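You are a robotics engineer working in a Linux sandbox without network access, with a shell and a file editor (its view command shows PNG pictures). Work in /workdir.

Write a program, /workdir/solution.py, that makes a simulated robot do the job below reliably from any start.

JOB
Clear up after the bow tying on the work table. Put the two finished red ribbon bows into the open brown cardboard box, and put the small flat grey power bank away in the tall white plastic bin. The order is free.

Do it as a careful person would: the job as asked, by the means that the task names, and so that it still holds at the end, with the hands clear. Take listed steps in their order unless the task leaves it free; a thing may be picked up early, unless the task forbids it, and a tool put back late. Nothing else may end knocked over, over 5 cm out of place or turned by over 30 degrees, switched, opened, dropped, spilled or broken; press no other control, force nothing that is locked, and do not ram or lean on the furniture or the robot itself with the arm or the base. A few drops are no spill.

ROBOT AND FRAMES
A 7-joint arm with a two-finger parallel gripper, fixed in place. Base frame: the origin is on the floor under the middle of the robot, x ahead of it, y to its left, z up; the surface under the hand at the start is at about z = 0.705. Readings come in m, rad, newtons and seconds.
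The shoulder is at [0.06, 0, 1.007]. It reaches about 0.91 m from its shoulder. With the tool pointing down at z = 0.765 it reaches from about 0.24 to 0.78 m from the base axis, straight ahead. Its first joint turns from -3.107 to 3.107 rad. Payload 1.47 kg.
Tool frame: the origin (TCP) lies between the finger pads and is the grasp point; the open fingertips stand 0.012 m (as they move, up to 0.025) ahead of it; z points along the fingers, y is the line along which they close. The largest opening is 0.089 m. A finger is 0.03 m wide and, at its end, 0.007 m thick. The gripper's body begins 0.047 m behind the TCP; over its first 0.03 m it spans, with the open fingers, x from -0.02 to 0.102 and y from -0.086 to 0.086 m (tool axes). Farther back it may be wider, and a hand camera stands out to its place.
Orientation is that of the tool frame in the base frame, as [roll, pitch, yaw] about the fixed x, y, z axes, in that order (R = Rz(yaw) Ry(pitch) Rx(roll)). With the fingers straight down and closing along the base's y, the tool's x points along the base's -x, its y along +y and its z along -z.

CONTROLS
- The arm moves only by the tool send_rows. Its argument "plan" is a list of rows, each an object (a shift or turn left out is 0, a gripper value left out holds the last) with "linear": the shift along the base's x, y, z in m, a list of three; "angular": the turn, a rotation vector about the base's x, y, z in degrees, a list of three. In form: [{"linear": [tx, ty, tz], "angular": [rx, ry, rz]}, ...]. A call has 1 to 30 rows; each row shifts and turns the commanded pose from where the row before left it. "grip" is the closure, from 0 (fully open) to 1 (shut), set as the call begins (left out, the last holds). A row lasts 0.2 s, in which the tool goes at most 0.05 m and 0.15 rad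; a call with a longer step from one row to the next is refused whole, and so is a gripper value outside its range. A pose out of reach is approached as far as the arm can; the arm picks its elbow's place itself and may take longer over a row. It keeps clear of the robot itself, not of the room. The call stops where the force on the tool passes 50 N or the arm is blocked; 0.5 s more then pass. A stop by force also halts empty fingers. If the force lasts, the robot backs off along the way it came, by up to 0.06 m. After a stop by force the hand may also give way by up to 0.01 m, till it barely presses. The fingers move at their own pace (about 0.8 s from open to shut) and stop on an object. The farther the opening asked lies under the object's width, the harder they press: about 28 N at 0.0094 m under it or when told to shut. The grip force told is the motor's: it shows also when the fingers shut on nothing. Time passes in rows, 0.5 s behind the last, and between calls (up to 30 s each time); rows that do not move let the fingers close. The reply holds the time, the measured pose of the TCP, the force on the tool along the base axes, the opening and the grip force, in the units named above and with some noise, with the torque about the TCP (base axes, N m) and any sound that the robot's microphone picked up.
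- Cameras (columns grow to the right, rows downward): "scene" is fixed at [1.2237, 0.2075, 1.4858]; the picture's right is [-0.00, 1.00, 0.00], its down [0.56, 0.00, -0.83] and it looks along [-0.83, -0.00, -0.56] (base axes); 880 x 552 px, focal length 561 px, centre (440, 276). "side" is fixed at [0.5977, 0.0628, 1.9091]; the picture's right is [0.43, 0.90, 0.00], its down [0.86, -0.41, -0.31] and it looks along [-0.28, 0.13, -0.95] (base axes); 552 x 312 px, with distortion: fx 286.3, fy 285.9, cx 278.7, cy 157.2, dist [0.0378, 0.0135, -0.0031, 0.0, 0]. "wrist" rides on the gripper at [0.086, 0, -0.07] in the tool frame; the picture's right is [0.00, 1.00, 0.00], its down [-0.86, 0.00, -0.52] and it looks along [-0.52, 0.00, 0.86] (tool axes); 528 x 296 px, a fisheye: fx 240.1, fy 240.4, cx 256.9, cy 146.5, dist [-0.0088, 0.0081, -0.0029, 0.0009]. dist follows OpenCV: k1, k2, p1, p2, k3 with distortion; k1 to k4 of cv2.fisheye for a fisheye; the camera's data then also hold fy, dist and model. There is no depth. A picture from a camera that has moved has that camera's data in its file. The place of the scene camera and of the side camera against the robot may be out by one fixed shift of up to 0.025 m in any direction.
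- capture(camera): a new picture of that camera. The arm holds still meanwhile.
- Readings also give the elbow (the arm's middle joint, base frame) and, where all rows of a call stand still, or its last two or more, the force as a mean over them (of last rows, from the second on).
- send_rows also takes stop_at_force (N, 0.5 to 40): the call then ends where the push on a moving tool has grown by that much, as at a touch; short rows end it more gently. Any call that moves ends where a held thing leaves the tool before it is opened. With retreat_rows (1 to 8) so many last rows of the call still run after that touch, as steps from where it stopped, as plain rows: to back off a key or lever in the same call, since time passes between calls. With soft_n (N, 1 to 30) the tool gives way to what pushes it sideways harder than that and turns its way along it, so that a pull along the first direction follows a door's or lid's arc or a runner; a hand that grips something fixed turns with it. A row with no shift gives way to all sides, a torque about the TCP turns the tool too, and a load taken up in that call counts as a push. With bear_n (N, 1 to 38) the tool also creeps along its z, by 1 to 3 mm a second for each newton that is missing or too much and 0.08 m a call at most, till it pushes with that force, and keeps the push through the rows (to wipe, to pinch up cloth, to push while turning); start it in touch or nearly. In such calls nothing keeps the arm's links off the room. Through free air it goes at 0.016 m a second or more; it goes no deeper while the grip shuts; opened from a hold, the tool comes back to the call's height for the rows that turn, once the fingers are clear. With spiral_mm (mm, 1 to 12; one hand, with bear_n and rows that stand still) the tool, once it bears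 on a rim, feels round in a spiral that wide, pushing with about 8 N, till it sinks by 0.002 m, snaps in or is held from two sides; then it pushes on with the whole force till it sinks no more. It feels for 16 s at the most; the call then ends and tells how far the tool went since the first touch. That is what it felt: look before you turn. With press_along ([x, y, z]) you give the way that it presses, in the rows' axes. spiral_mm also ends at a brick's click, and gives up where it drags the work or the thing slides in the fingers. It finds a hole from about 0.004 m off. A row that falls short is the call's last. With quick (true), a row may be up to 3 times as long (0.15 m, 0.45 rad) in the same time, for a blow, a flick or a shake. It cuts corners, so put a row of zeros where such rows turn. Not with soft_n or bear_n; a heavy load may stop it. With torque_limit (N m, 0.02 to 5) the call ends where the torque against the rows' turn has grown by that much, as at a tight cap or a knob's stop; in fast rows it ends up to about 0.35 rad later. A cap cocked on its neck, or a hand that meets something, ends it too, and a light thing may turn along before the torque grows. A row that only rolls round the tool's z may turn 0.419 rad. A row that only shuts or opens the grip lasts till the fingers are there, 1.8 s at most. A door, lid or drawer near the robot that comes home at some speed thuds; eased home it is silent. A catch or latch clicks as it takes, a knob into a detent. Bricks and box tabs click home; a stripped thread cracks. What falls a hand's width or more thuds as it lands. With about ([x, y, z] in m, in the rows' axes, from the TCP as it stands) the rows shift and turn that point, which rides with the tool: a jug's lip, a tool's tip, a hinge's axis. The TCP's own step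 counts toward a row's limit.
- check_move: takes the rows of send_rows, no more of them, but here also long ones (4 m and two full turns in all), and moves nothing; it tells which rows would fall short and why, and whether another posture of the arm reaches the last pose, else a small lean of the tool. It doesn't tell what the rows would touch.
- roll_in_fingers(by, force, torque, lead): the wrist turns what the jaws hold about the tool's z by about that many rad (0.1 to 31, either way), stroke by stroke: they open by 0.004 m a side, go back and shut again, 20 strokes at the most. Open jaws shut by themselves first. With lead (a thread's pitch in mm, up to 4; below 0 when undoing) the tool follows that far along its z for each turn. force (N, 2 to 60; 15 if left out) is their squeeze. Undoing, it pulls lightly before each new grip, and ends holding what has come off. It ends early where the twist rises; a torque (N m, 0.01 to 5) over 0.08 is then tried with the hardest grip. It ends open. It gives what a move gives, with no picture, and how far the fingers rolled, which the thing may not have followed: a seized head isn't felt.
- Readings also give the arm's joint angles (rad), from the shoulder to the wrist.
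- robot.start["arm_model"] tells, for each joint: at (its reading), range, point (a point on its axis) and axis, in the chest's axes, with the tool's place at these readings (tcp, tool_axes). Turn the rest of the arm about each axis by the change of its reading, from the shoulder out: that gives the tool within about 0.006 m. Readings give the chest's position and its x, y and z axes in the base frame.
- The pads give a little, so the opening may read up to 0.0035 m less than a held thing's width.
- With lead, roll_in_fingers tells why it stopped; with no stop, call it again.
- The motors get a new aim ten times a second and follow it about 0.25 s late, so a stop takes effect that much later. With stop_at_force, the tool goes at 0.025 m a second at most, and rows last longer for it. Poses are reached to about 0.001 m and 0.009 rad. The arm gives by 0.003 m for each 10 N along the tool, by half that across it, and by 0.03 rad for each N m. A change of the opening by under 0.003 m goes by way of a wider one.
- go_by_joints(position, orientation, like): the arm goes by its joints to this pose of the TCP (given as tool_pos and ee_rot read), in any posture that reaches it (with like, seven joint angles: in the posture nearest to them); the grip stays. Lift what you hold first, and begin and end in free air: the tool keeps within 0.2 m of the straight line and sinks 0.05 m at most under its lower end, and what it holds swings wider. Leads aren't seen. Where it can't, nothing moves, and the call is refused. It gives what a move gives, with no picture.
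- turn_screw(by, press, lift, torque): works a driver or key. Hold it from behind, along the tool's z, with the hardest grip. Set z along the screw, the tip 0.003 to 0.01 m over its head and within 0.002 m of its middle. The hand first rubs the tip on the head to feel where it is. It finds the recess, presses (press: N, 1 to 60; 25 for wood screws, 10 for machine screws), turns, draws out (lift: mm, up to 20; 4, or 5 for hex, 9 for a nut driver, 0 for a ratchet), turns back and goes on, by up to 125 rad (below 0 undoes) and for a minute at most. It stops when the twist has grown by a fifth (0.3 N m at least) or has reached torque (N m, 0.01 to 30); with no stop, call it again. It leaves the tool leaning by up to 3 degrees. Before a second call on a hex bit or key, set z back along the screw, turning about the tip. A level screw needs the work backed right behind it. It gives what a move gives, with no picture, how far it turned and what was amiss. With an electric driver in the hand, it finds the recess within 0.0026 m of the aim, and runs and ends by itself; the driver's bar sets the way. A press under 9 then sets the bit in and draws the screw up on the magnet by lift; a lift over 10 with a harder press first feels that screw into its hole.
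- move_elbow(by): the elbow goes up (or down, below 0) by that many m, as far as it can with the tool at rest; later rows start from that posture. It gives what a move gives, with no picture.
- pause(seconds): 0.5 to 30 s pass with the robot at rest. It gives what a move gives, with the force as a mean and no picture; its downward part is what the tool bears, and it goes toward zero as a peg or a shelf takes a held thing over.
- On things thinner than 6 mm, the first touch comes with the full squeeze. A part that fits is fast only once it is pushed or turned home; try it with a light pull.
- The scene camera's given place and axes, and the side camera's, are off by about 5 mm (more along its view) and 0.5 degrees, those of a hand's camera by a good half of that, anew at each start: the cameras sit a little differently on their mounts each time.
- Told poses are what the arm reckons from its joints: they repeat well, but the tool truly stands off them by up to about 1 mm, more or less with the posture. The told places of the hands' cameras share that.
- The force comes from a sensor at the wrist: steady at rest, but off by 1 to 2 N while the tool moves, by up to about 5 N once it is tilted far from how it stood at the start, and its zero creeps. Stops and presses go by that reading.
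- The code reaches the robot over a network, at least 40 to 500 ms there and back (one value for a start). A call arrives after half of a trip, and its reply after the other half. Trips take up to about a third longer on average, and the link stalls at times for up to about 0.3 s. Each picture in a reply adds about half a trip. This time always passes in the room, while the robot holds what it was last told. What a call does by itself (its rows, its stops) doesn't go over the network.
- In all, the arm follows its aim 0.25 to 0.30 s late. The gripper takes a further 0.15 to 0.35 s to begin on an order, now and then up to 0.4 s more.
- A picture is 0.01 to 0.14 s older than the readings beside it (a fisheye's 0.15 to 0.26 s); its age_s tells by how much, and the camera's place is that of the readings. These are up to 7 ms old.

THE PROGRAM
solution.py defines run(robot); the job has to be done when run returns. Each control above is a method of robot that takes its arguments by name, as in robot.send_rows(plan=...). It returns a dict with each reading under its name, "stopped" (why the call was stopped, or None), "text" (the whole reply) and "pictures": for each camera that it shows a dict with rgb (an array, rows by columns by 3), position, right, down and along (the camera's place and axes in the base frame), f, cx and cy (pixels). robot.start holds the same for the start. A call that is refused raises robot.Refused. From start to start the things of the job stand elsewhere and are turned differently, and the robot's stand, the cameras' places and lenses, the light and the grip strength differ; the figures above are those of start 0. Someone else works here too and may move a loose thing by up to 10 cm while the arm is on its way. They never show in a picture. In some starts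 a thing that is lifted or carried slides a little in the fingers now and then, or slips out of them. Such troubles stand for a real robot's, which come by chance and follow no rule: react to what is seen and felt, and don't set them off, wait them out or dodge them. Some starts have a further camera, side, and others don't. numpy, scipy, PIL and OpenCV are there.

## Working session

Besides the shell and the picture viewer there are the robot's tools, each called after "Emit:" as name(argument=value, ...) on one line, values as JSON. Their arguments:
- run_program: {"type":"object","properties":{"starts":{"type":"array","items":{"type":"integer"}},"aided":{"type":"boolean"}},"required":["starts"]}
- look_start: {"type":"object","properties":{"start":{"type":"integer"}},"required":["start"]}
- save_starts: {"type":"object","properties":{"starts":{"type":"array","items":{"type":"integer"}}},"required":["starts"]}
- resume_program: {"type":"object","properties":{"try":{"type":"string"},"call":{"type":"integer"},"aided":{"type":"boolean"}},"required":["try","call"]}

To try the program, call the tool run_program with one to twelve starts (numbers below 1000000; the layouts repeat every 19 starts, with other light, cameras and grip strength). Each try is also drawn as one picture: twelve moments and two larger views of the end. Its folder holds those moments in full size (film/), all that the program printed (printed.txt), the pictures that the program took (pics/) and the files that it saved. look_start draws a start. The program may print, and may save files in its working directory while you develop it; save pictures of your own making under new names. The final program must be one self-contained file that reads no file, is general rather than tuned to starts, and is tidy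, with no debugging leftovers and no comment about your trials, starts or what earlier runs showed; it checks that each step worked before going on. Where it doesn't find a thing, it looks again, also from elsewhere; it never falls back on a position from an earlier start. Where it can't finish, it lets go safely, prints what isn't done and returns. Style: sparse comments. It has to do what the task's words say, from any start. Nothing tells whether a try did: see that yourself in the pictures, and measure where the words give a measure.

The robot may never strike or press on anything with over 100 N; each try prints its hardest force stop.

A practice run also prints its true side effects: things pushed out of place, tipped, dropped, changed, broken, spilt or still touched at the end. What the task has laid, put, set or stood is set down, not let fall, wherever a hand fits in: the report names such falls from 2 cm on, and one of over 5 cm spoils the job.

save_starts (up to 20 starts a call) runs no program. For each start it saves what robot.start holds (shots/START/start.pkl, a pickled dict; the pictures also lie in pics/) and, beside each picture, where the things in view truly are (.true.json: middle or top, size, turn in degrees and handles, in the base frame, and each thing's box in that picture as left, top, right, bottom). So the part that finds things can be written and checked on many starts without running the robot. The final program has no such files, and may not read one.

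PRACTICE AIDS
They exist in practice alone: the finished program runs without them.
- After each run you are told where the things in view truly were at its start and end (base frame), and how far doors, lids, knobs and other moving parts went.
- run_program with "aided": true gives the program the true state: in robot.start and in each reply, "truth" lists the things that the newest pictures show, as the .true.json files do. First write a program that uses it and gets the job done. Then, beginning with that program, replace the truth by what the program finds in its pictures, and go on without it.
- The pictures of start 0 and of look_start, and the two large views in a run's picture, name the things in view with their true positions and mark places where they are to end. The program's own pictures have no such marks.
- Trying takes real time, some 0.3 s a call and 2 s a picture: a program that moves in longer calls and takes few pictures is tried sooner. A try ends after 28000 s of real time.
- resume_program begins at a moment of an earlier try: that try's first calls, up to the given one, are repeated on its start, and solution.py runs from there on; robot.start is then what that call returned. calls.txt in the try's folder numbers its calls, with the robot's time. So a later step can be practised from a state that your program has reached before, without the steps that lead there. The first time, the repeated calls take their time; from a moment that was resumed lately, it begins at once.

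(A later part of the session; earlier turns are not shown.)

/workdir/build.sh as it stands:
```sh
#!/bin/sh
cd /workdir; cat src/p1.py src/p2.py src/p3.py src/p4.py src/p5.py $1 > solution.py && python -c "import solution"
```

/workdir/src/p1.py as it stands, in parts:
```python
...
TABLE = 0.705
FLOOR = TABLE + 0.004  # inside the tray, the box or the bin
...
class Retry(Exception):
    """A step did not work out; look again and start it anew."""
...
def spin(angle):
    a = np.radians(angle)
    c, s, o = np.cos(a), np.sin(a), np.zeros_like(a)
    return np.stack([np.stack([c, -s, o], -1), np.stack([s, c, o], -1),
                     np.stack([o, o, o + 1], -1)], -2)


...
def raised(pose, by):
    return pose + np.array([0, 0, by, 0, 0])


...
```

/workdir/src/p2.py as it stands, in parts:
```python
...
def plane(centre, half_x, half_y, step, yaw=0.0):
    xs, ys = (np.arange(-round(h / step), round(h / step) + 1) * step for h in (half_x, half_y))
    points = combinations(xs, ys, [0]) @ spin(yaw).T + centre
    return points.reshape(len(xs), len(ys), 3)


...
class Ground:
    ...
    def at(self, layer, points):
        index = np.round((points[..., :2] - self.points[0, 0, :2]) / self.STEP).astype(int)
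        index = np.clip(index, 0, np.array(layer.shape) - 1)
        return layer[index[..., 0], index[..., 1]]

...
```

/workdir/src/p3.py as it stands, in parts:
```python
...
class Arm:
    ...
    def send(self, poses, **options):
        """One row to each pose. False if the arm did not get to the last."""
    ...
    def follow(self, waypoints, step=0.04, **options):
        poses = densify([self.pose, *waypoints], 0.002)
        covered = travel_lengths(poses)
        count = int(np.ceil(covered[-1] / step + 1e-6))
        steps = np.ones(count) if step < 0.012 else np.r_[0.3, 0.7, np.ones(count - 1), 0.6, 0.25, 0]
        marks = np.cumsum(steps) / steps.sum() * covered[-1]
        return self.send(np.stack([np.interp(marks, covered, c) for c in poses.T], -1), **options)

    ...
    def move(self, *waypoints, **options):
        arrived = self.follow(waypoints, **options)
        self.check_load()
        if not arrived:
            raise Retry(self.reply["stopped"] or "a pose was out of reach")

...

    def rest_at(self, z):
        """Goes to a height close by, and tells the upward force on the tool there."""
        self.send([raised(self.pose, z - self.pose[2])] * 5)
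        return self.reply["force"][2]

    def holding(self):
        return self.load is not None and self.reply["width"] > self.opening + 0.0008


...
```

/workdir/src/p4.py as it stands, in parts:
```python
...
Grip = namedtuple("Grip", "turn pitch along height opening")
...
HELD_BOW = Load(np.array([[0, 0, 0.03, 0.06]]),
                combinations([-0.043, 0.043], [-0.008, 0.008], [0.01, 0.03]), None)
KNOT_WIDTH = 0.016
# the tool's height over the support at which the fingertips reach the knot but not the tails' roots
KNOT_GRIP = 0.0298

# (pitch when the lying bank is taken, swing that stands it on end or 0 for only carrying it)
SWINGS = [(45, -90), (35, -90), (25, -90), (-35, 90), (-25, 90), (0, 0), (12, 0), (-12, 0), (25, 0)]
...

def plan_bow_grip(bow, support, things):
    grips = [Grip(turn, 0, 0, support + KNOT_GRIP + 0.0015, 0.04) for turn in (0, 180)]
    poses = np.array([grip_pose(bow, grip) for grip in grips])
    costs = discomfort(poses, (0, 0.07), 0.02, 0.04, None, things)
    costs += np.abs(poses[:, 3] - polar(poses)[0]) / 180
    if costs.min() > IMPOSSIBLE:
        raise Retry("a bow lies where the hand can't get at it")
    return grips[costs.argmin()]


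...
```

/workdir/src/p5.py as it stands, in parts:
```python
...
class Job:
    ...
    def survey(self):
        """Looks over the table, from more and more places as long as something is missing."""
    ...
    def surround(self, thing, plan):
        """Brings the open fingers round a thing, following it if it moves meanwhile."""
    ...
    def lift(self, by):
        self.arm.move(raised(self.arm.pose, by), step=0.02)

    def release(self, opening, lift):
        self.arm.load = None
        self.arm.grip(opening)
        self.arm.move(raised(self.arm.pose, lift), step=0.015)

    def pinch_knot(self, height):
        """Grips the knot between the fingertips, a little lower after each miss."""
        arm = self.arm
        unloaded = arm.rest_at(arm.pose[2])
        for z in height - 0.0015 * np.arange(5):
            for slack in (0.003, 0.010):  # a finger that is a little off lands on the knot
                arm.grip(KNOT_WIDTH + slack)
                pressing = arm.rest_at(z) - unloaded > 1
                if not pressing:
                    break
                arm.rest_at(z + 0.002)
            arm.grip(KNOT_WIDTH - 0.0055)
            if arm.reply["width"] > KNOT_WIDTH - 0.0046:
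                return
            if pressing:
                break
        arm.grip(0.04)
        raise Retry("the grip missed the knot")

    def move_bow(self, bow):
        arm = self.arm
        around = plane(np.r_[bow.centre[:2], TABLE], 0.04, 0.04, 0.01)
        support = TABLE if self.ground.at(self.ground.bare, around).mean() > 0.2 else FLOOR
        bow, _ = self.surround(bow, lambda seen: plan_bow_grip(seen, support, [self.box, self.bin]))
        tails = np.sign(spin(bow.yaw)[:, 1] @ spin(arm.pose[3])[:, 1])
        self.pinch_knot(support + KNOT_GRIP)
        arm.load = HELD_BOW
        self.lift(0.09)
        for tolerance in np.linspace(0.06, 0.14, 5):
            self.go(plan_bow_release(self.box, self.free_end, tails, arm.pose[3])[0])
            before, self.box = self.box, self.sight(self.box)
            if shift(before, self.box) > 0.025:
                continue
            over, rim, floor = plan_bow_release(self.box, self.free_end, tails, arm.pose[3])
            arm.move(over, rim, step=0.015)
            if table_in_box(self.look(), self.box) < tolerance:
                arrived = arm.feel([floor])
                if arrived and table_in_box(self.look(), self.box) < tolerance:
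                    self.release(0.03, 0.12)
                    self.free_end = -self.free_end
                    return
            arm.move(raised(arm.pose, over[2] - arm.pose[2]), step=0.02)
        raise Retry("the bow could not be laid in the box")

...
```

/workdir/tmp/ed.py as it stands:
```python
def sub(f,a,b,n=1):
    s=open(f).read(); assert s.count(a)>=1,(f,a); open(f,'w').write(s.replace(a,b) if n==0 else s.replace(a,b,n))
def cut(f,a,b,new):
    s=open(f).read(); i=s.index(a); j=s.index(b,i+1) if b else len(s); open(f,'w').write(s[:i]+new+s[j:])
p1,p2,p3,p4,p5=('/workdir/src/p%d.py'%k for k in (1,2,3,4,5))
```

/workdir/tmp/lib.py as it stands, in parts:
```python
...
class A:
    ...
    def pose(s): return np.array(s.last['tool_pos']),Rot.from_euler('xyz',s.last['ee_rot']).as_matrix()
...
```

Emit:
run_program(starts=[38,39,40,41,42,44,46,49,50,52,100,109], aided=true)

```text
start 38: the program did not end by itself; ended at 123 s after 72 calls; force stops 0; side effects: the physics blew up; chassis is still touched; chassis is still touched; chassis is still touched; chassis is still touched; bow ribbon is still touched; picture: runs/030_start38/film.png
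truly, at the start (base frame, m): ribbon bow middle [0.686, 0.137, 0.713], turned 96.0 degrees; small packing box middle [0.464, -0.073, 0.745], turned -163.0 degrees; ribbon bow middle [0.699, 0.23, 0.713], turned -94.0 degrees; grey power bank middle [0.4, 0.27, 0.715], turned 90.0 degrees; white plastic bin middle [0.369, 0.523, 0.84], turned 87.0 degrees
truly, parts that move: kitchen scale tare button slides from 0 (shut) to 2 (open) mm: -0 at the start, -0 to -0 on the way, -0 at the end

start 39: the program did not end by itself; ended at 47 s after 20 calls; force stops 0; side effects: the physics blew up; chassis is still touched; chassis is still touched; chassis is still touched; chassis is still touched; bow ribbon is still touched; picture: runs/030_start39/film.png
truly, at the start (base frame, m): ribbon bow middle [0.636, 0.137, 0.713], turned 96.0 degrees; small packing box middle [0.386, 0.009, 0.745], turned -13.0 degrees; ribbon bow middle [0.649, 0.23, 0.713], turned -94.0 degrees; grey power bank middle [0.35, 0.27, 0.715], turned 90.0 degrees; white plastic bin middle [0.33, 0.698, 0.84], turned -81.0 degrees

start 40: the program ran to its end; ended at 121 s after 63 calls; force stops 1, the hardest at 144 N; side effects: none; picture: runs/030_start40/film.png
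truly, at the start (base frame, m): ribbon bow middle [0.636, 0.137, 0.713], turned 96.0 degrees; small packing box middle [0.363, -0.078, 0.745], turned -158.0 degrees; ribbon bow middle [0.649, 0.23, 0.713], turned -94.0 degrees; grey power bank middle [0.35, 0.27, 0.715], turned 90.0 degrees; white plastic bin middle [0.356, 0.617, 0.84], turned -60.0 degrees
truly, at the end (base frame, m): ribbon bow middle [0.622, 0.137, 0.714], turned 110.0 degrees; small packing box middle [0.363, -0.078, 0.745], turned -158.0 degrees; ribbon bow middle [0.632, 0.229, 0.713], turned -100.0 degrees; grey power bank middle [0.35, 0.27, 0.715], turned 90.0 degrees; white plastic bin middle [0.356, 0.617, 0.84], turned -60.0 degrees; bow tray middle [0.627, 0.228, 0.722], turned 87.0 degrees; tied ribbon middle [0.616, 0.232, 0.714], its own corners [[0.635, 0.222, 0.716], [0.624, 0.236, 0.712], [0.556, 0.275, 0.709], [0.635, 0.222, 0.713]], 100% lying open; gold elastic cord middle [0.664, 0.223, 0.71]; tied ribbon middle [0.637, 0.141, 0.713], its own corners [[0.615, 0.141, 0.717], [0.632, 0.135, 0.712], [0.715, 0.125, 0.709], [0.615, 0.141, 0.713]], 100% lying open; gold elastic cord middle [0.591, 0.126, 0.71]; toy car chassis middle [0.805, 0.38, 0.71], turned 90.0 degrees; kitchen scale tare button middle [0.544, 0.46, 0.724], slid to -0.0 (shut 0.0, open 0.002); kitchen scale middle [0.63, 0.515, 0.714], turned -90.0 degrees; gold elastic loop middle [0.651, -0.057, 0.712]; gold elastic loop middle [0.642, -0.059, 0.709]; toy car chassis middle [0.913, 0.161, 0.71], turned 0.0 degrees
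truly, parts that move: kitchen scale tare button slides from 0 (shut) to 2 (open) mm: -0 at the start, -0 to -0 on the way, -0 at the end

start 41: the program ran to its end; ended at 129 s after 71 calls; force stops 0; side effects: none; picture: runs/030_start41/film.png
truly, at the start (base frame, m): ribbon bow middle [0.586, 0.137, 0.713], turned 96.0 degrees; small packing box middle [0.381, -0.11, 0.745], turned 39.0 degrees; ribbon bow middle [0.599, 0.23, 0.713], turned -94.0 degrees; grey power bank middle [0.3, 0.27, 0.715], turned 90.0 degrees; white plastic bin middle [0.29, 0.663, 0.84], turned 94.0 degrees
truly, at the end (base frame, m): ribbon bow middle [0.589, 0.137, 0.713], turned 96.0 degrees; small packing box middle [0.381, -0.11, 0.745], turned 39.0 degrees; ribbon bow middle [0.598, 0.231, 0.713], turned -92.0 degrees; grey power bank middle [0.3, 0.27, 0.715], turned 90.0 degrees; white plastic bin middle [0.29, 0.663, 0.84], turned 94.0 degrees; bow tray middle [0.598, 0.23, 0.722], turned 92.0 degrees; tied ribbon middle [0.581, 0.232, 0.713], its own corners [[0.602, 0.225, 0.716], [0.589, 0.237, 0.712], [0.517, 0.266, 0.709], [0.602, 0.225, 0.713]], 100% lying open; gold elastic cord middle [0.631, 0.23, 0.71]; tied ribbon middle [0.605, 0.138, 0.713], its own corners [[0.584, 0.143, 0.716], [0.598, 0.133, 0.712], [0.676, 0.104, 0.709], [0.584, 0.143, 0.713]], 100% lying open; gold elastic cord middle [0.556, 0.134, 0.71]; toy car chassis middle [0.755, 0.38, 0.71], turned 90.0 degrees; kitchen scale tare button middle [0.494, 0.46, 0.724], slid to -0.0 (shut 0.0, open 0.002); toy car chassis middle [0.863, 0.161, 0.71], turned 0.0 degrees; kitchen scale middle [0.58, 0.515, 0.714], turned -90.0 degrees; gold elastic loop middle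 [0.622, -0.051, 0.718]; gold elastic loop middle [0.623, -0.05, 0.71]
truly, parts that move: kitchen scale tare button slides from 0 (shut) to 2 (open) mm: -0 at the start, -0 to -0 on the way, -0 at the end

start 42: the program did not end by itself; ended at 135 s after 73 calls; force stops 0; side effects: the physics blew up; packing box was pushed out of place; chassis is still touched; chassis is still touched; chassis is still touched; chassis is still touched; picture: runs/030_start42/film.png
truly, at the start (base frame, m): ribbon bow middle [0.586, 0.187, 0.713], turned 96.0 degrees; small packing box middle [0.394, -0.021, 0.745], turned 150.0 degrees; ribbon bow middle [0.599, 0.28, 0.713], turned -94.0 degrees; grey power bank middle [0.3, 0.32, 0.715], turned 90.0 degrees; white plastic bin middle [0.298, 0.637, 0.84], turned -97.0 degrees
truly, parts that move: kitchen scale tare button slides from 0 (shut) to 2 (open) mm: -0 at the start, -0 to -0 on the way, -0 at the end

start 44: the program ran to its end; ended at 175 s after 86 calls; force stops 0; side effects: none; picture: runs/030_start44/film.png
truly, at the start (base frame, m): ribbon bow middle [0.636, 0.137, 0.713], turned 96.0 degrees; small packing box middle [0.432, 0.057, 0.745], turned 179.0 degrees; ribbon bow middle [0.649, 0.23, 0.713], turned -94.0 degrees; grey power bank middle [0.35, 0.27, 0.715], turned 90.0 degrees; white plastic bin middle [0.353, 0.496, 0.84], turned 3.0 degrees
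truly, at the end (base frame, m): ribbon bow middle [0.636, 0.138, 0.713], turned 96.0 degrees; small packing box middle [0.432, 0.057, 0.745], turned 179.0 degrees; ribbon bow middle [0.647, 0.233, 0.713], turned -96.0 degrees; grey power bank middle [0.35, 0.27, 0.715], turned 90.0 degrees; white plastic bin middle [0.353, 0.496, 0.84], turned 3.0 degrees; bow tray middle [0.644, 0.23, 0.722], turned 92.0 degrees; tied ribbon middle [0.631, 0.235, 0.713], its own corners [[0.651, 0.226, 0.716], [0.638, 0.239, 0.712], [0.569, 0.273, 0.709], [0.651, 0.226, 0.713]], 100% lying open; gold elastic cord middle [0.68, 0.229, 0.71]; tied ribbon middle [0.651, 0.138, 0.713], its own corners [[0.63, 0.144, 0.716], [0.645, 0.133, 0.712], [0.723, 0.104, 0.709], [0.63, 0.144, 0.713]], 100% lying open; gold elastic cord middle [0.603, 0.134, 0.71]; toy car chassis middle [0.805, 0.38, 0.71], turned 90.0 degrees; kitchen scale tare button middle [0.544, 0.46, 0.724], slid to -0.0 (shut 0.0, open 0.002); toy car chassis middle [0.913, 0.161, 0.71], turned 0.0 degrees; kitchen scale middle [0.63, 0.515, 0.714], turned -90.0 degrees; gold elastic loop middle [0.672, -0.051, 0.718]; toy car chassis middle [0.907, 0.102, 0.724], turned 135.0 degrees
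truly, parts that move: kitchen scale tare button slides from 0 (shut) to 2 (open) mm: -0 at the start, -0 to -0 on the way, -0 at the end

start 46: the program ran to its end; ended at 149 s after 86 calls; force stops 0; side effects: none; picture: runs/030_start46/film.png
truly, at the start (base frame, m): ribbon bow middle [0.636, 0.137, 0.713], turned 96.0 degrees; small packing box middle [0.347, -0.018, 0.745], turned 49.0 degrees; ribbon bow middle [0.649, 0.23, 0.713], turned -94.0 degrees; grey power bank middle [0.35, 0.27, 0.715], turned 90.0 degrees; white plastic bin middle [0.323, 0.548, 0.84], turned 92.0 degrees
truly, at the end (base frame, m): ribbon bow middle [0.639, 0.137, 0.713], turned 97.0 degrees; small packing box middle [0.347, -0.018, 0.745], turned 49.0 degrees; ribbon bow middle [0.652, 0.233, 0.713], turned -92.0 degrees; grey power bank middle [0.35, 0.27, 0.715], turned 90.0 degrees; white plastic bin middle [0.323, 0.548, 0.84], turned 92.0 degrees; bow tray middle [0.652, 0.232, 0.722], turned 93.0 degrees; tied ribbon middle [0.636, 0.234, 0.713], its own corners [[0.657, 0.226, 0.716], [0.643, 0.239, 0.712], [0.572, 0.269, 0.709], [0.657, 0.226, 0.713]], 100% lying open; gold elastic cord middle [0.685, 0.231, 0.71]; tied ribbon middle [0.655, 0.138, 0.713], its own corners [[0.634, 0.143, 0.716], [0.649, 0.133, 0.712], [0.727, 0.104, 0.709], [0.634, 0.143, 0.713]], 100% lying open; gold elastic cord middle [0.606, 0.133, 0.71]; toy car chassis middle [0.805, 0.38, 0.71], turned 90.0 degrees; kitchen scale tare button middle [0.544, 0.46, 0.724], slid to -0.0 (shut 0.0, open 0.002); toy car chassis middle [0.913, 0.161, 0.71], turned 0.0 degrees; kitchen scale middle [0.63, 0.515, 0.714], turned -90.0 degrees; toy car chassis middle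 [0.907, 0.102, 0.724], turned 135.0 degrees; gold elastic loop middle [0.672, -0.051, 0.718]
truly, parts that move: kitchen scale tare button slides from 0 (shut) to 2 (open) mm: -0 at the start, -0 to -0 on the way, -0 at the end

start 49: the program did not end by itself; ended at 56 s after 24 calls; force stops 0; side effects: the physics blew up; chassis is still touched; chassis is still touched; chassis is still touched; chassis is still touched; bow ribbon is still touched; picture: runs/030_start49/film.png
truly, at the start (base frame, m): ribbon bow middle [0.636, 0.187, 0.713], turned 96.0 degrees; small packing box middle [0.335, 0.059, 0.745], turned -24.0 degrees; ribbon bow middle [0.649, 0.28, 0.713], turned -94.0 degrees; grey power bank middle [0.35, 0.32, 0.715], turned 90.0 degrees; white plastic bin middle [0.355, 0.564, 0.84], turned 62.0 degrees

start 50: the program ran to its end; ended at 153 s after 84 calls; force stops 0; side effects: none; picture: runs/030_start50/film.png
truly, at the start (base frame, m): small packing box middle [0.365, 0.005, 0.745], turned 142.0 degrees; grey power bank middle [0.35, 0.27, 0.715], turned 90.0 degrees; white plastic bin middle [0.343, 0.73, 0.84], turned 68.0 degrees
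truly, at the end (base frame, m): ribbon bow middle [0.636, 0.136, 0.713], turned 96.0 degrees; small packing box middle [0.365, 0.005, 0.745], turned 142.0 degrees; ribbon bow middle [0.649, 0.231, 0.713], turned -96.0 degrees; grey power bank middle [0.35, 0.27, 0.715], turned 90.0 degrees; white plastic bin middle [0.343, 0.73, 0.84], turned 68.0 degrees; bow tray middle [0.645, 0.23, 0.722], turned 92.0 degrees; tied ribbon middle [0.633, 0.233, 0.713], its own corners [[0.653, 0.225, 0.716], [0.641, 0.238, 0.712], [0.571, 0.272, 0.709], [0.653, 0.225, 0.713]], 100% lying open; gold elastic cord middle [0.682, 0.228, 0.71]; tied ribbon middle [0.651, 0.137, 0.713], its own corners [[0.63, 0.142, 0.716], [0.645, 0.132, 0.712], [0.723, 0.103, 0.709], [0.63, 0.142, 0.713]], 100% lying open; gold elastic cord middle [0.603, 0.133, 0.71]; toy car chassis middle [0.805, 0.38, 0.71], turned 90.0 degrees; kitchen scale tare button middle [0.544, 0.46, 0.724], slid to -0.0 (shut 0.0, open 0.002); toy car chassis middle [0.913, 0.161, 0.71], turned 0.0 degrees; kitchen scale middle [0.63, 0.515, 0.714], turned -90.0 degrees; gold elastic loop middle [0.672, -0.051, 0.718]; toy car chassis middle [0.907, 0.102, 0.724], turned 135.0 degrees
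truly, parts that move: kitchen scale tare button slides from 0 (shut) to 2 (open) mm: -0 at the start, -0 to -0 on the way, -0 at the end

start 52: the program ran to its end; ended at 143 s after 70 calls; force stops 1, the hardest at 60 N; side effects: none; picture: runs/030_start52/film.png
truly, at the start (base frame, m): ribbon bow middle [0.586, 0.187, 0.713], turned 96.0 degrees; small packing box middle [0.306, 0.074, 0.745], turned -139.0 degrees; ribbon bow middle [0.599, 0.28, 0.713], turned -94.0 degrees; grey power bank middle [0.3, 0.32, 0.715], turned 90.0 degrees; white plastic bin middle [0.284, 0.598, 0.84], turned 76.0 degrees
truly, at the end (base frame, m): ribbon bow middle [0.587, 0.173, 0.713], turned 98.0 degrees; small packing box middle [0.306, 0.074, 0.745], turned -139.0 degrees; ribbon bow middle [0.567, 0.264, 0.714], turned -84.0 degrees; grey power bank middle [0.3, 0.32, 0.715], turned 90.0 degrees; white plastic bin middle [0.284, 0.598, 0.84], turned 76.0 degrees; gold elastic cord middle [0.597, 0.269, 0.712]; bow tray middle [0.59, 0.267, 0.722], turned 92.0 degrees; tied ribbon middle [0.552, 0.263, 0.714], its own corners [[0.573, 0.258, 0.716], [0.558, 0.269, 0.713], [0.486, 0.294, 0.718], [0.573, 0.259, 0.713]], 100% lying open; tied ribbon middle [0.603, 0.174, 0.713], its own corners [[0.581, 0.178, 0.716], [0.596, 0.169, 0.712], [0.675, 0.142, 0.709], [0.581, 0.178, 0.713]], 100% lying open; gold elastic cord middle [0.554, 0.167, 0.71]; toy car chassis middle [0.755, 0.43, 0.71], turned 90.0 degrees; kitchen scale tare button middle [0.494, 0.51, 0.724], slid to -0.0 (shut 0.0, open 0.002); toy car chassis middle [0.863, 0.211, 0.71], turned 0.0 degrees; kitchen scale middle [0.58, 0.565, 0.714], turned -90.0 degrees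; toy car chassis middle [0.857, 0.152, 0.724], turned 135.0 degrees; toy car chassis middle [0.86, 0.16, 0.715], turned -128.0 degrees
truly, parts that move: kitchen scale tare button slides from 0 (shut) to 2 (open) mm: -0 at the start, -0 to -0 on the way, -0 at the end

start 100: the program ran to its end; ended at 136 s after 77 calls; force stops 0; side effects: none; picture: runs/030_start100/film.png
truly, at the start (base frame, m): ribbon bow middle [0.636, 0.187, 0.713], turned 96.0 degrees; small packing box middle [0.325, -0.005, 0.745], turned -168.0 degrees; ribbon bow middle [0.65, 0.28, 0.713], turned -94.0 degrees; grey power bank middle [0.35, 0.32, 0.715], turned 90.0 degrees; white plastic bin middle [0.37, 0.57, 0.84], turned 90.0 degrees
truly, at the end (base frame, m): ribbon bow middle [0.637, 0.18, 0.713], turned 100.0 degrees; small packing box middle [0.325, -0.005, 0.745], turned -168.0 degrees; ribbon bow middle [0.655, 0.279, 0.713], turned -83.0 degrees; grey power bank middle [0.35, 0.32, 0.715], turned 90.0 degrees; white plastic bin middle [0.37, 0.57, 0.84], turned 90.0 degrees; bow tray middle [0.643, 0.279, 0.722], turned 92.0 degrees; tied ribbon middle [0.639, 0.277, 0.713], its own corners [[0.661, 0.273, 0.716], [0.646, 0.283, 0.712], [0.57, 0.302, 0.709], [0.661, 0.273, 0.713]], 100% lying open; gold elastic cord middle [0.688, 0.282, 0.71]; tied ribbon middle [0.652, 0.182, 0.713], its own corners [[0.631, 0.186, 0.716], [0.647, 0.176, 0.712], [0.727, 0.153, 0.709], [0.631, 0.186, 0.713]], 100% lying open; gold elastic cord middle [0.604, 0.174, 0.71]; toy car chassis middle [0.805, 0.43, 0.71], turned 90.0 degrees; toy car chassis middle [0.913, 0.21, 0.71], turned 0.0 degrees; kitchen scale middle [0.63, 0.565, 0.714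], turned -90.0 degrees; gold elastic loop middle [0.672, -0.001, 0.718]; toy car chassis middle [0.907, 0.152, 0.724], turned 134.0 degrees; gold elastic loop middle [0.673, 0.0, 0.71]
truly, parts that move: kitchen scale tare button slides from 0 (shut) to 2 (open) mm: -0 at the start, -0 to -0 on the way, -0 at the end

start 109: the program ran to its end; ended at 181 s after 84 calls; force stops 0; side effects: none; picture: runs/030_start109/film.png
truly, at the start (base frame, m): ribbon bow middle [0.586, 0.187, 0.713], turned 96.0 degrees; small packing box middle [0.306, 0.074, 0.745], turned -139.0 degrees; ribbon bow middle [0.599, 0.28, 0.713], turned -94.0 degrees; grey power bank middle [0.3, 0.32, 0.715], turned 90.0 degrees; white plastic bin middle [0.284, 0.598, 0.84], turned 76.0 degrees
truly, at the end (base frame, m): ribbon bow middle [0.589, 0.187, 0.713], turned 96.0 degrees; small packing box middle [0.306, 0.074, 0.745], turned -139.0 degrees; ribbon bow middle [0.6, 0.279, 0.714], turned -96.0 degrees; grey power bank middle [0.3, 0.32, 0.715], turned 90.0 degrees; white plastic bin middle [0.284, 0.598, 0.84], turned 76.0 degrees; bow tray middle [0.596, 0.28, 0.722], turned 92.0 degrees; tied ribbon middle [0.584, 0.281, 0.714], its own corners [[0.604, 0.272, 0.716], [0.592, 0.286, 0.712], [0.522, 0.32, 0.709], [0.604, 0.272, 0.713]], 100% lying open; gold elastic cord middle [0.633, 0.276, 0.71]; tied ribbon middle [0.604, 0.187, 0.713], its own corners [[0.583, 0.193, 0.716], [0.598, 0.182, 0.712], [0.676, 0.154, 0.709], [0.583, 0.193, 0.713]], 100% lying open; gold elastic cord middle [0.556, 0.183, 0.71]; toy car chassis middle [0.755, 0.43, 0.71], turned 90.0 degrees; kitchen scale tare button middle [0.494, 0.51, 0.724],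 slid to -0.0 (shut 0.0, open 0.002); toy car chassis middle [0.863, 0.211, 0.71], turned 0.0 degrees; gold elastic loop middle [0.622, -0.001, 0.718]; kitchen scale middle [0.58, 0.565, 0.714], turned -90.0 degrees; toy car chassis middle [0.857, 0.152, 0.724], turned 135.0 degrees
truly, parts that move: kitchen scale tare button slides from 0 (shut) to 2 (open) mm: -0 at the start, -0 to -0 on the way, -0 at the end
```

```bash
cd /workdir && for s in 38 39 40 41 42 44 46 49 50 52 100 109; do echo "== $s"; awk '{k=$1" "$2; if(k!=p){printf "%s%s: ", (p?"\n":""), k; p=k}; sub(/z0\.7/,"",$3); sub(/->0\.7/,">",$3); sub(/w0\.0/,"w",$5); printf "[%s %s %s %s] ", $3,$4,$5,$6} END{print ""}' runs/030_start$s/win.txt | cut -c1-330; done
```

```text
== 38
0.685 0.137: [416>425 F0.6->2.5 w108 g0] [412>422 F0.5->2.7 w108 g0] [405>405 F0.1->0.3 w132 g6] [394>396 F0.3->0.4 w132 g6] [396>396 F0.1->0.1 w128 g6] [388>388 F0.4->0.5 w128 g6] [388>389 F0.3->0.6 w132 g6] [377>381 F0.5->1.1 w128 g6] [373>385 F0.5->2.6 w128 g6] 
0.696 0.234: [416>422 F1.0->2.9 w108 g0] [419>419 F2.3->3.5 w068 g1] [419>420 F3.7->3.9 w112 g1] [412>416 F5.9->5.9 w108 g2] [408>412 F8.5->8.6 w121 g3] [356>357 F5.6->5.9 w132 g7] 
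== 39
0.638 0.135: [417>423 F-0.2->2.8 w100 g0] [418>425 F3.3->3.1 w115 g4] 
== 40
0.637 0.134: [417>416 F0.0->0.0 w127 g6] [408>408 F0.0->0.0 w127 g6] [408>408 F-0.1->0.1 w127 g6] [396>396 F-0.1->0.2 w127 g5] [396>396 F0.1->0.1 w127 g5] [389>398 F0.3->0.4 w127 g6] [387>388 F0.3->0.1 w127 g6] [380>425 F0.7->6.4 w112 g2] [366>417 F5.9->6.9 w104 g0] 
0.632 0.229: [415>417 F0.2->0.5 w127 g6] [408>419 F0.2->1.9 w127 g6] 
== 41
0.586 0.135: [408>425 F0.0->2.8 w105 g1] [405>406 F-0.2->-0.1 w127 g6] [406>407 F-0.1->0.0 w127 g7] [406>407 F0.0->0.1 w127 g6] [397>397 F0.2->2.0 w124 g8] 
0.598 0.234: [422>426 F0.1->2.1 w105 g0] [420>426 F2.3->1.2 w105 g0] [405>405 F0.3->0.2 w124 g8] [397>397 F0.1->0.1 w124 g7] [397>397 F0.0->0.1 w127 g6] [395>395 F0.2->0.1 w127 g6] [386>387 F-0.2->0.2 w124 g8] [380>382 F-0.2->-0.1 w127 g6] [382>384 F0.1->2.7 w127 g5] 
== 42
0.584 0.184: [418>426 F0.5->2.0 w104 g0] [415>406 F-0.1->0.1 w128 g6] [406>406 F0.0->0.2 w128 g6] [406>399 F0.1->0.1 w128 g5] [398>398 F-0.1->-0.1 w128 g6] [385>386 F0.1->0.6 w128 g6] [386>387 F0.2->0.3 w128 g5] [377>382 F0.1->0.2 w128 g5] [373>417 F0.5->6.5 w108 g0] 
0.597 0.283: [417>426 F0.5->2.7 w108 g0] [407>426 F1.9->1.9 w104 g0] [414>419 F3.5->4.1 w108 g0] [402>409 F8.5->8.9 w104 g0] [397>407 F12.7->13.2 w104 g0] [377>404 F15.0->17.0 w112 g5] [356->0.8864 F14.1->7843469.9 w000 g0] 
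== 44
0.636 0.137: [417>426 F-0.1->1.3 w108 g0] [416>421 F2.1->2.8 w095 g4] [409>418 F0.8->3.1 w068 g0] [410>418 F4.1->4.5 w104 g6] [395>395 F-0.2->-0.2 w121 g10] [381>383 F0.0->0.3 w121 g11] [396>396 F-0.5->-0.6 w121 g12] [385>386 F-0.4->-0.3 w124 g8] [373>378 F-0.3->0.8 w124 g7] 
0.648 0.236: [419>424 F-0.3->1.6 w101 g0] [417>420 F1.9->2.5 w104 g1] [399>401 F-0.3->-0.3 w124 g8] [401>404 F-0.6->-0.1 w124 g9] [393>393 F-0.4->-0.7 w124 g10] [392>392 F-0.7->-0.6 w121 g11] [392>393 F-0.5->-0.6 w124 g8] [381>376 F-0.8->-0.7 w124 g8] [376>382 F-0.7->1.6 w124 g8] 
== 46
0.637 0.135: [417>419 F0.2->1.7 w072 g0] [417>418 F3.2->3.0 w108 g2] [415>414 F3.4->4.4 w100 g1] [397>397 F0.3->0.4 w133 g5] [397>398 F0.3->0.5 w133 g5] [396>396 F0.4->0.3 w127 g6] [385>386 F0.2->0.5 w127 g5] [387>386 F0.1->0.0 w127 g5] [376>377 F0.3->0.4 w127 g6] 
0.652 0.234: [414>422 F0.1->1.9 w104 g0] [411>418 F0.1->2.5 w104 g0] [414>417 F3.4->3.6 w108 g0] [412>409 F4.7->5.5 w068 g2] [393>394 F-0.2->0.0 w127 g6] [394>394 F-0.2->-0.2 w127 g5] [382>383 F0.1->0.3 w127 g6] [384>384 F0.0->-0.1 w127 g5] [373>380 F0.2->0.7 w127 g5] 
== 49
0.638 0.186: [417>424 F0.0->2.9 w101 g0] [419>424 F3.3->3.4 w111 g5] [420>423 F4.6->4.8 w115 g4] [364->1.1138 F1.0->-1683686.2 w901 g0] 
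== 50
0.636 0.136: [413>422 F0.2->2.5 w100 g0] [410>425 F0.2->1.3 w100 g0] [404>404 F0.2->0.2 w126 g8] [397>397 F-0.2->0.0 w129 g6] [397>397 F-0.2->-0.2 w126 g8] [385>385 F0.2->0.3 w126 g8] [385>385 F0.2->0.3 w129 g6] [376>386 F0.2->2.1 w126 g8] 
0.649 0.233: [416>422 F-0.2->2.0 w100 g0] [407>425 F-0.1->2.1 w092 g2] [403>404 F0.0->-0.4 w126 g7] [393>393 F-0.3->-0.2 w129 g6] [394>393 F0.1->0.0 w126 g8] [384>384 F-0.1->0.1 w129 g6] [393>393 F-0.2->-0.1 w126 g8] [382>377 F0.1->0.2 w126 g7] [377>382 F0.0->-0.2 w126 g9] 
== 52
0.586 0.184: [417>422 F0.0->1.2 w101 g0] [412>422 F-0.1->1.9 w101 g0] [414>418 F2.9->2.9 w112 g4] [413>418 F4.4->4.4 w112 g2] [402>404 F5.9->5.3 w151 g11] [400>401 F9.1->10.2 w121 g4] 
0.597 0.282: [413>422 F0.4->1.9 w101 g0] [415>417 F2.2->2.8 w101 g0] [406>420 F-0.1->2.3 w104 g0] [408>412 F3.4->4.1 w104 g0] [401>411 F4.9->5.8 w121 g3] [352>363 F3.4->0.6 w101 g1] [385>384 F-0.1->-0.1 w101 g0] [384>374 F-0.2->-0.1 w101 g0] [383>382 F-0.4->0.0 w101 g0] 
== 100
0.638 0.186: [407>407 F0.3->0.0 w124 g8] [408>408 F0.1->-0.1 w124 g8] [408>419 F0.1->2.7 w084 g1] [413>414 F4.2->5.1 w136 g0] [395>396 F0.1->0.4 w124 g8] [396>396 F0.1->0.0 w124 g8] [384>384 F0.1->0.2 w124 g8] [384>385 F-0.1->-0.1 w124 g8] [376>375 F0.0->1.6 w120 g10] 
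0.649 0.284: [410>419 F-0.1->2.6 w104 g0] [415>417 F2.9->3.2 w108 g1] [414>414 F3.8->4.4 w072 g1] [409>412 F5.7->5.7 w112 g2] [357>405 F1.8->8.2 w104 g0] [400>404 F8.9->9.5 w112 g3] [386>403 F11.9->14.8 w124 g7] 
== 109
0.587 0.185: [416>419 F0.2->1.0 w100 g0] [410>414 F0.0->2.0 w100 g0] [412>412 F2.3->2.9 w104 g1] [406>410 F3.3->3.3 w104 g1] [404>409 F3.9->4.5 w120 g4] [389>390 F0.1->0.2 w128 g6] [390>389 F-0.1->0.0 w128 g6] [379>379 F-0.1->0.0 w128 g5] [378>379 F0.0->0.0 w128 g5] 
0.600 0.282: [413>422 F-0.2->0.1 w108 g0] [412>420 F-0.1->0.6 w108 g0] [411>416 F-0.1->1.2 w108 g0] [400>399 F-0.1->-0.2 w128 g5] [399>414 F-0.2->2.3 w108 g0] [401>404 F4.0->4.7 w072 g1] [376>377 F-0.5->-0.3 w132 g5] [378>378 F-0.2->-0.2 w128 g5] [378>378 F-0.2->-0.2 w128 g5] 
```

```bash
cd /workdir/tmp && cp -r ../src src_v3 && python - <<'E'
from ed import *
cut(p3,'    def rest_at(self, z):','    def holding(self):','''    def nudge(self, by):
        """Goes up or down a little, and tells the upward force on the tool at rest there."""
        self.send([raised(self.pose, by)] * 5)
        return self.reply["force"][2]

''')
cut(p4,"# the tool's height over the support at which","# (pitch when the lying",'''# the tool's height over the support at which the fingertips reach the knot but not the tails' roots,
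# and what is added to it from one attempt to the next
KNOT_GRIP, KNOT_SEARCH = 0.0304, (0, -0.0006, -0.002, 0.002, -0.0037, 0.0037)

''')
sub(p4,'''def plan_bow_grip(bow, support, things):
    grips = [Grip(turn, 0, 0, support + KNOT_GRIP + 0.0015, 0.04) for turn in (0, 180)]''','''def plan_bow_grip(bow, height, things):
    grips = [Grip(turn, 0, 0, height, 0.04) for turn in (0, 180)]''')
cut(p5,'    def pinch_knot(self, height):','        for tolerance in np.linspace','''    def pinch_knot(self, height):
        """Grips the knot between the fingertips, unless they bear on the ribbon. True if it is held."""
        arm = self.arm
        limit = arm.nudge(0) + 1.0
        for _ in range(4):
            error = height - arm.reply["tool_pos"][2]
            if abs(error) > 0.0005 and arm.nudge(error) > limit:
                return False
        arm.grip(KNOT_WIDTH + 0.003)
        if arm.reply["force"][2] > limit:
            return False
        arm.grip(KNOT_WIDTH - 0.0055)
        return arm.reply["width"] > KNOT_WIDTH - 0.0046

    def take_bow(self, bow):
        around = plane(np.r_[bow.centre[:2], TABLE], 0.04, 0.04, 0.01)
        support = TABLE if self.ground.at(self.ground.bare, around).mean() > 0.2 else FLOOR
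        for height in support + KNOT_GRIP + np.array(KNOT_SEARCH):
            bow, _ = self.surround(
                bow, lambda seen: plan_bow_grip(seen, height + 0.003, [self.box, self.bin]))
            if self.pinch_knot(height):
                self.arm.load = HELD_BOW
                self.lift(0.09)
                return bow
            self.release(0.04, 0.07)
        raise Retry("the grip missed the knot")

    def move_bow(self, bow):
        arm, bow = self.arm, self.take_bow(bow)
        tails = np.sign(spin(bow.yaw)[:, 1] @ spin(arm.pose[3])[:, 1])
''')
E
cd .. && cat > tmp/exp_win.py <<'E'

def _exp(robot):
    global KNOT_GRIP
    job = Job(robot); job.survey(); arm=job.arm; f=open('win.txt','w'); K=KNOT_GRIP
    old=job.pinch_knot
    def pinch(h):
        z=[]; g=arm.grip
        def grip(o): z.append((arm.reply['tool_pos'][2],arm.reply['force'][2])); g(o)
        arm.grip=grip
        try: ok=old(h)
        finally: del arm.grip
        r=arm.reply
        print('h%.4f'%h,'ok' if ok else 'NO',*['z%.4f F%.1f'%a for a in z[:1]],len(z),'-> z%.4f F%.1f w%.4f g%.0f'%(r['tool_pos'][2],r['force'][2],r['width'],r['grasp_force']),file=f,flush=True)
        return ok
    job.pinch_knot=pinch
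    for k,bow in enumerate(job.bows):
        for e in (0,0,0,0):
            KNOT_GRIP=K+e
            try:
                bow=job.take_bow(bow)
                arm.move(raised(job.taken_from[0],0.0),step=.01); job.release(.04,.07)
            except Retry as t:
                print('RETRY',t,file=f,flush=True); arm.load=None; arm.grip(.04); arm.follow([raised(arm.pose,.03)])
    KNOT_GRIP=K
_run=_exp
E
cat tmp/debug.py tmp/exp_win.py > tmp/dbg2.py; ./build.sh tmp/dbg2.py
```

```text
(no output)
```

Emit:
run_program(starts=[38,39,40,42,49,109], aided=true)

```text
start 38: the program ran to its end; ended at 382 s after 241 calls; force stops 1, the hardest at 258 N; side effects: none; picture: runs/031_start38/film.png
truly, at the start (base frame, m): ribbon bow middle [0.686, 0.137, 0.713], turned 96.0 degrees; small packing box middle [0.464, -0.073, 0.745], turned -163.0 degrees; ribbon bow middle [0.699, 0.23, 0.713], turned -94.0 degrees; grey power bank middle [0.4, 0.27, 0.715], turned 90.0 degrees; white plastic bin middle [0.369, 0.523, 0.84], turned 87.0 degrees
truly, at the end (base frame, m): ribbon bow middle [0.657, 0.123, 0.725], turned 76.0 degrees; small packing box middle [0.464, -0.073, 0.745], turned -163.0 degrees; ribbon bow middle [0.704, 0.235, 0.714], turned -97.0 degrees; grey power bank middle [0.4, 0.27, 0.715], turned 90.0 degrees; white plastic bin middle [0.369, 0.523, 0.84], turned 87.0 degrees; tied ribbon middle [0.688, 0.237, 0.714], its own corners [[0.708, 0.228, 0.717], [0.696, 0.242, 0.712], [0.627, 0.277, 0.71], [0.708, 0.228, 0.713]], 100% lying open; bow tray middle [0.7, 0.23, 0.723], turned 93.0 degrees; gold elastic cord middle [0.737, 0.23, 0.71]; tied ribbon middle [0.673, 0.121, 0.721], its own corners [[0.654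, 0.13, 0.729], [0.664, 0.116, 0.722], [0.74, 0.091, 0.719], [0.654, 0.13, 0.726]], 100% lying open; toy car chassis middle [0.855, 0.38, 0.71], turned 90.0 degrees; kitchen scale tare button middle [0.594, 0.46, 0.724], slid to -0.0 (shut 0.0, open 0.002); kitchen scale middle [0.68, 0.515, 0.714], turned -90.0 degrees; toy car chassis middle [0.963, 0.161, 0.71], turned 0.0 degrees; toy axle middle [0.855, 0.48, 0.71], turned 90.0 degrees; toy car chassis middle [0.957, 0.102, 0.724], turned 135.0 degrees; toy car chassis middle [0.96, 0.11, 0.715], turned -128.0 degrees
truly, parts that move: kitchen scale tare button slides from 0 (shut) to 2 (open) mm: -0 at the start, -0 to -0 on the way, -0 at the end

start 39: the program did not end by itself; ended at 148 s after 77 calls; force stops 1, the hardest at 50 N; side effects: the physics blew up; chassis is still touched; chassis is still touched; chassis is still touched; chassis is still touched; picture: runs/031_start39/film.png
truly, at the start (base frame, m): ribbon bow middle [0.636, 0.137, 0.713], turned 96.0 degrees; small packing box middle [0.386, 0.009, 0.745], turned -13.0 degrees; ribbon bow middle [0.649, 0.23, 0.713], turned -94.0 degrees; grey power bank middle [0.35, 0.27, 0.715], turned 90.0 degrees; white plastic bin middle [0.33, 0.698, 0.84], turned -81.0 degrees

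start 40: the program did not end by itself; ended at 66 s after 30 calls; force stops 0; side effects: the physics blew up; chassis is still touched; chassis is still touched; chassis is still touched; chassis is still touched; bow ribbon is still touched; picture: runs/031_start40/film.png
truly, at the start (base frame, m): ribbon bow middle [0.636, 0.137, 0.713], turned 96.0 degrees; small packing box middle [0.363, -0.078, 0.745], turned -158.0 degrees; ribbon bow middle [0.649, 0.23, 0.713], turned -94.0 degrees; grey power bank middle [0.35, 0.27, 0.715], turned 90.0 degrees; white plastic bin middle [0.356, 0.617, 0.84], turned -60.0 degrees

start 42: the program did not end by itself; ended at 171 s after 96 calls; force stops 0; side effects: the physics blew up; chassis is still touched; chassis is still touched; chassis is still touched; chassis is still touched; bow ribbon is still touched; picture: runs/031_start42/film.png
truly, at the start (base frame, m): ribbon bow middle [0.586, 0.187, 0.713], turned 96.0 degrees; small packing box middle [0.394, -0.021, 0.745], turned 150.0 degrees; ribbon bow middle [0.599, 0.28, 0.713], turned -94.0 degrees; grey power bank middle [0.3, 0.32, 0.715], turned 90.0 degrees; white plastic bin middle [0.298, 0.637, 0.84], turned -97.0 degrees
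truly, parts that move: kitchen scale tare button slides from 0 (shut) to 2 (open) mm: -0 at the start, -0 to -0 on the way, -0 at the end

start 49: the program ran to its end; ended at 271 s after 134 calls; force stops 0; side effects: none; picture: runs/031_start49/film.png
truly, at the start (base frame, m): ribbon bow middle [0.636, 0.187, 0.713], turned 96.0 degrees; small packing box middle [0.335, 0.059, 0.745], turned -24.0 degrees; ribbon bow middle [0.649, 0.28, 0.713], turned -94.0 degrees; grey power bank middle [0.35, 0.32, 0.715], turned 90.0 degrees; white plastic bin middle [0.355, 0.564, 0.84], turned 62.0 degrees
truly, at the end (base frame, m): ribbon bow middle [0.591, 0.183, 0.723], turned 172.0 degrees; small packing box middle [0.335, 0.059, 0.745], turned -24.0 degrees; ribbon bow middle [0.613, 0.292, 0.729], turned -83.0 degrees; grey power bank middle [0.35, 0.32, 0.715], turned 90.0 degrees; white plastic bin middle [0.355, 0.564, 0.84], turned 62.0 degrees; gold elastic cord middle [0.638, 0.292, 0.718]; tied ribbon middle [0.598, 0.29, 0.723], its own corners [[0.618, 0.287, 0.733], [0.604, 0.297, 0.725], [0.531, 0.314, 0.71], [0.619, 0.287, 0.729]], 100% lying open; bow tray middle [0.608, 0.275, 0.724], turned 103.0 degrees; tied ribbon middle [0.598, 0.176, 0.719], its own corners [[0.586, 0.189, 0.722], [0.596, 0.173, 0.722], [0.658, 0.142, 0.712], [0.586, 0.187, 0.726]], 77% lying open; gold elastic cord middle [0.587, 0.173, 0.722]; toy car chassis middle [0.805, 0.43, 0.71], turned 90.0 degrees; kitchen scale tare button middle [0.544, 0.51, 0.724], slid to -0.0 (shut 0.0, open 0.002); kitchen scale middle [0.63, 0.565, 0.714], turned -90.0 degrees; gold elastic loop middle [0.672, -0.001, 0.718]; toy axle middle [0.805, 0.53, 0.71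], turned 90.0 degrees; toy car chassis middle [0.913, 0.211, 0.71], turned 0.0 degrees
truly, parts that move: kitchen scale tare button slides from 0 (shut) to 2 (open) mm: -0 at the start, -0 to -0 on the way, -0 at the end

start 109: the program ran to its end; ended at 280 s after 136 calls; force stops 0; side effects: none; picture: runs/031_start109/film.png
truly, at the start (base frame, m): ribbon bow middle [0.586, 0.187, 0.713], turned 96.0 degrees; small packing box middle [0.306, 0.074, 0.745], turned -139.0 degrees; ribbon bow middle [0.599, 0.28, 0.713], turned -94.0 degrees; grey power bank middle [0.3, 0.32, 0.715], turned 90.0 degrees; white plastic bin middle [0.284, 0.598, 0.84], turned 76.0 degrees
truly, at the end (base frame, m): ribbon bow middle [0.589, 0.184, 0.725], turned 123.0 degrees; small packing box middle [0.306, 0.074, 0.745], turned -139.0 degrees; ribbon bow middle [0.58, 0.275, 0.726], turned -70.0 degrees; grey power bank middle [0.3, 0.32, 0.715], turned 90.0 degrees; white plastic bin middle [0.284, 0.598, 0.84], turned 76.0 degrees; gold elastic cord middle [0.605, 0.287, 0.718]; tied ribbon middle [0.566, 0.271, 0.72], its own corners [[0.586, 0.27, 0.729], [0.57, 0.278, 0.723], [0.495, 0.284, 0.71], [0.587, 0.271, 0.725]], 100% lying open; bow tray middle [0.564, 0.282, 0.724], turned 107.0 degrees; tied ribbon middle [0.602, 0.19, 0.721], its own corners [[0.582, 0.188, 0.728], [0.599, 0.183, 0.721], [0.681, 0.187, 0.712], [0.581, 0.187, 0.724]], 100% lying open; gold elastic cord middle [0.563, 0.172, 0.72]; toy car chassis middle [0.755, 0.43, 0.71], turned 90.0 degrees; kitchen scale tare button middle [0.494, 0.51, 0.724], slid to -0.0 (shut 0.0, open 0.002); toy car chassis middle [0.863, 0.211, 0.71], turned 0.0 degrees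; kitchen scale middle [0.58, 0.565, 0.714], turned -90.0 degrees; gold elastic loop middle [0.622, -0.001, 0.718]; toy car chassis middle [0.857, 0.152, 0.724], turned 135.0 degrees
truly, parts that move: kitchen scale tare button slides from 0 (shut) to 2 (open) mm: -0 at the start, -0 to -0 on the way, -0 at the end
```

```bash
cd /workdir; for d in runs/031_*; do echo $d; cat $d/win.txt; done
```

```text
runs/031_start109
h0.7394 ok z0.7393 F0.0 2 -> z0.7394 F0.1 w0.0128 g6
h0.7394 ok z0.7392 F0.1 2 -> z0.7393 F0.1 w0.0128 g6
h0.7394 ok z0.7394 F0.0 2 -> z0.7394 F-0.2 w0.0132 g6
h0.7394 ok z0.7395 F-0.1 2 -> z0.7395 F-0.4 w0.0132 g6
h0.7394 ok z0.7395 F-0.3 2 -> z0.7394 F-0.3 w0.0128 g5
h0.7394 ok z0.7392 F0.0 2 -> z0.7391 F-0.2 w0.0128 g6
h0.7394 ok z0.7394 F-0.1 2 -> z0.7394 F-0.2 w0.0128 g6
h0.7394 ok z0.7397 F-0.2 2 -> z0.7396 F-0.2 w0.0128 g6
runs/031_start38
h0.7394 ok z0.7396 F-0.2 2 -> z0.7396 F0.0 w0.0128 g5
h0.7394 NO z0.7389 F0.5 2 -> z0.7344 F3.3 w0.0004 g0
RETRY a pose was out of reach
RETRY the fingers did not get round it
RETRY the fingers did not get round it
RETRY the fingers did not get round it
RETRY the fingers did not get round it
RETRY the fingers did not get round it
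RETRY the fingers did not get round it
runs/031_start39
h0.7394 ok z0.7392 F-0.2 2 -> z0.7393 F-0.1 w0.0127 g6
h0.7394 ok z0.7395 F0.3 2 -> z0.7396 F0.4 w0.0127 g5
h0.7394 ok z0.7393 F0.2 2 -> z0.7393 F0.5 w0.0127 g5
h0.7394 NO z0.7395 F0.2 2 -> z0.7420 F4.7 w0.0095 g1
h0.7388 NO z0.7390 F0.1 2 -> z0.8019 F166.2 w0.0000 g0
runs/031_start40
h0.7394 ok z0.7391 F0.3 2 -> z0.7395 F0.8 w0.0127 g6
h0.7394 NO z0.7389 F0.2 2 -> z1.3408 F-72072.3 w0.0092 g14
runs/031_start42
h0.7394 ok z0.7394 F0.0 2 -> z0.7394 F0.0 w0.0128 g6
h0.7394 ok z0.7393 F0.4 2 -> z0.7394 F0.2 w0.0128 g6
h0.7394 ok z0.7395 F0.1 2 -> z0.7395 F0.1 w0.0128 g6
h0.7394 ok z0.7398 F0.2 2 -> z0.7397 F0.4 w0.0131 g6
h0.7394 ok z0.7398 F0.2 2 -> z0.7397 F0.2 w0.0128 g5
h0.7394 ok z0.7392 F0.3 2 -> z1.5033 F11599336.6 w0.0311 g12
runs/031_start49
h0.7394 ok z0.7392 F0.3 2 -> z0.7392 F0.1 w0.0128 g6
h0.7394 ok z0.7397 F0.5 2 -> z0.7397 F0.3 w0.0124 g7
h0.7394 ok z0.7398 F-0.1 2 -> z0.7399 F0.1 w0.0128 g6
RETRY the fingers did not get round it
h0.7394 ok z0.7398 F-0.1 2 -> z0.7397 F-0.2 w0.0124 g8
h0.7394 ok z0.7392 F0.4 2 -> z0.7397 F1.0 w0.0128 g7
h0.7394 ok z0.7392 F0.1 2 -> z0.7393 F-0.1 w0.0128 g10
h0.7394 ok z0.7395 F-0.1 2 -> z0.7396 F0.3 w0.0124 g8
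```

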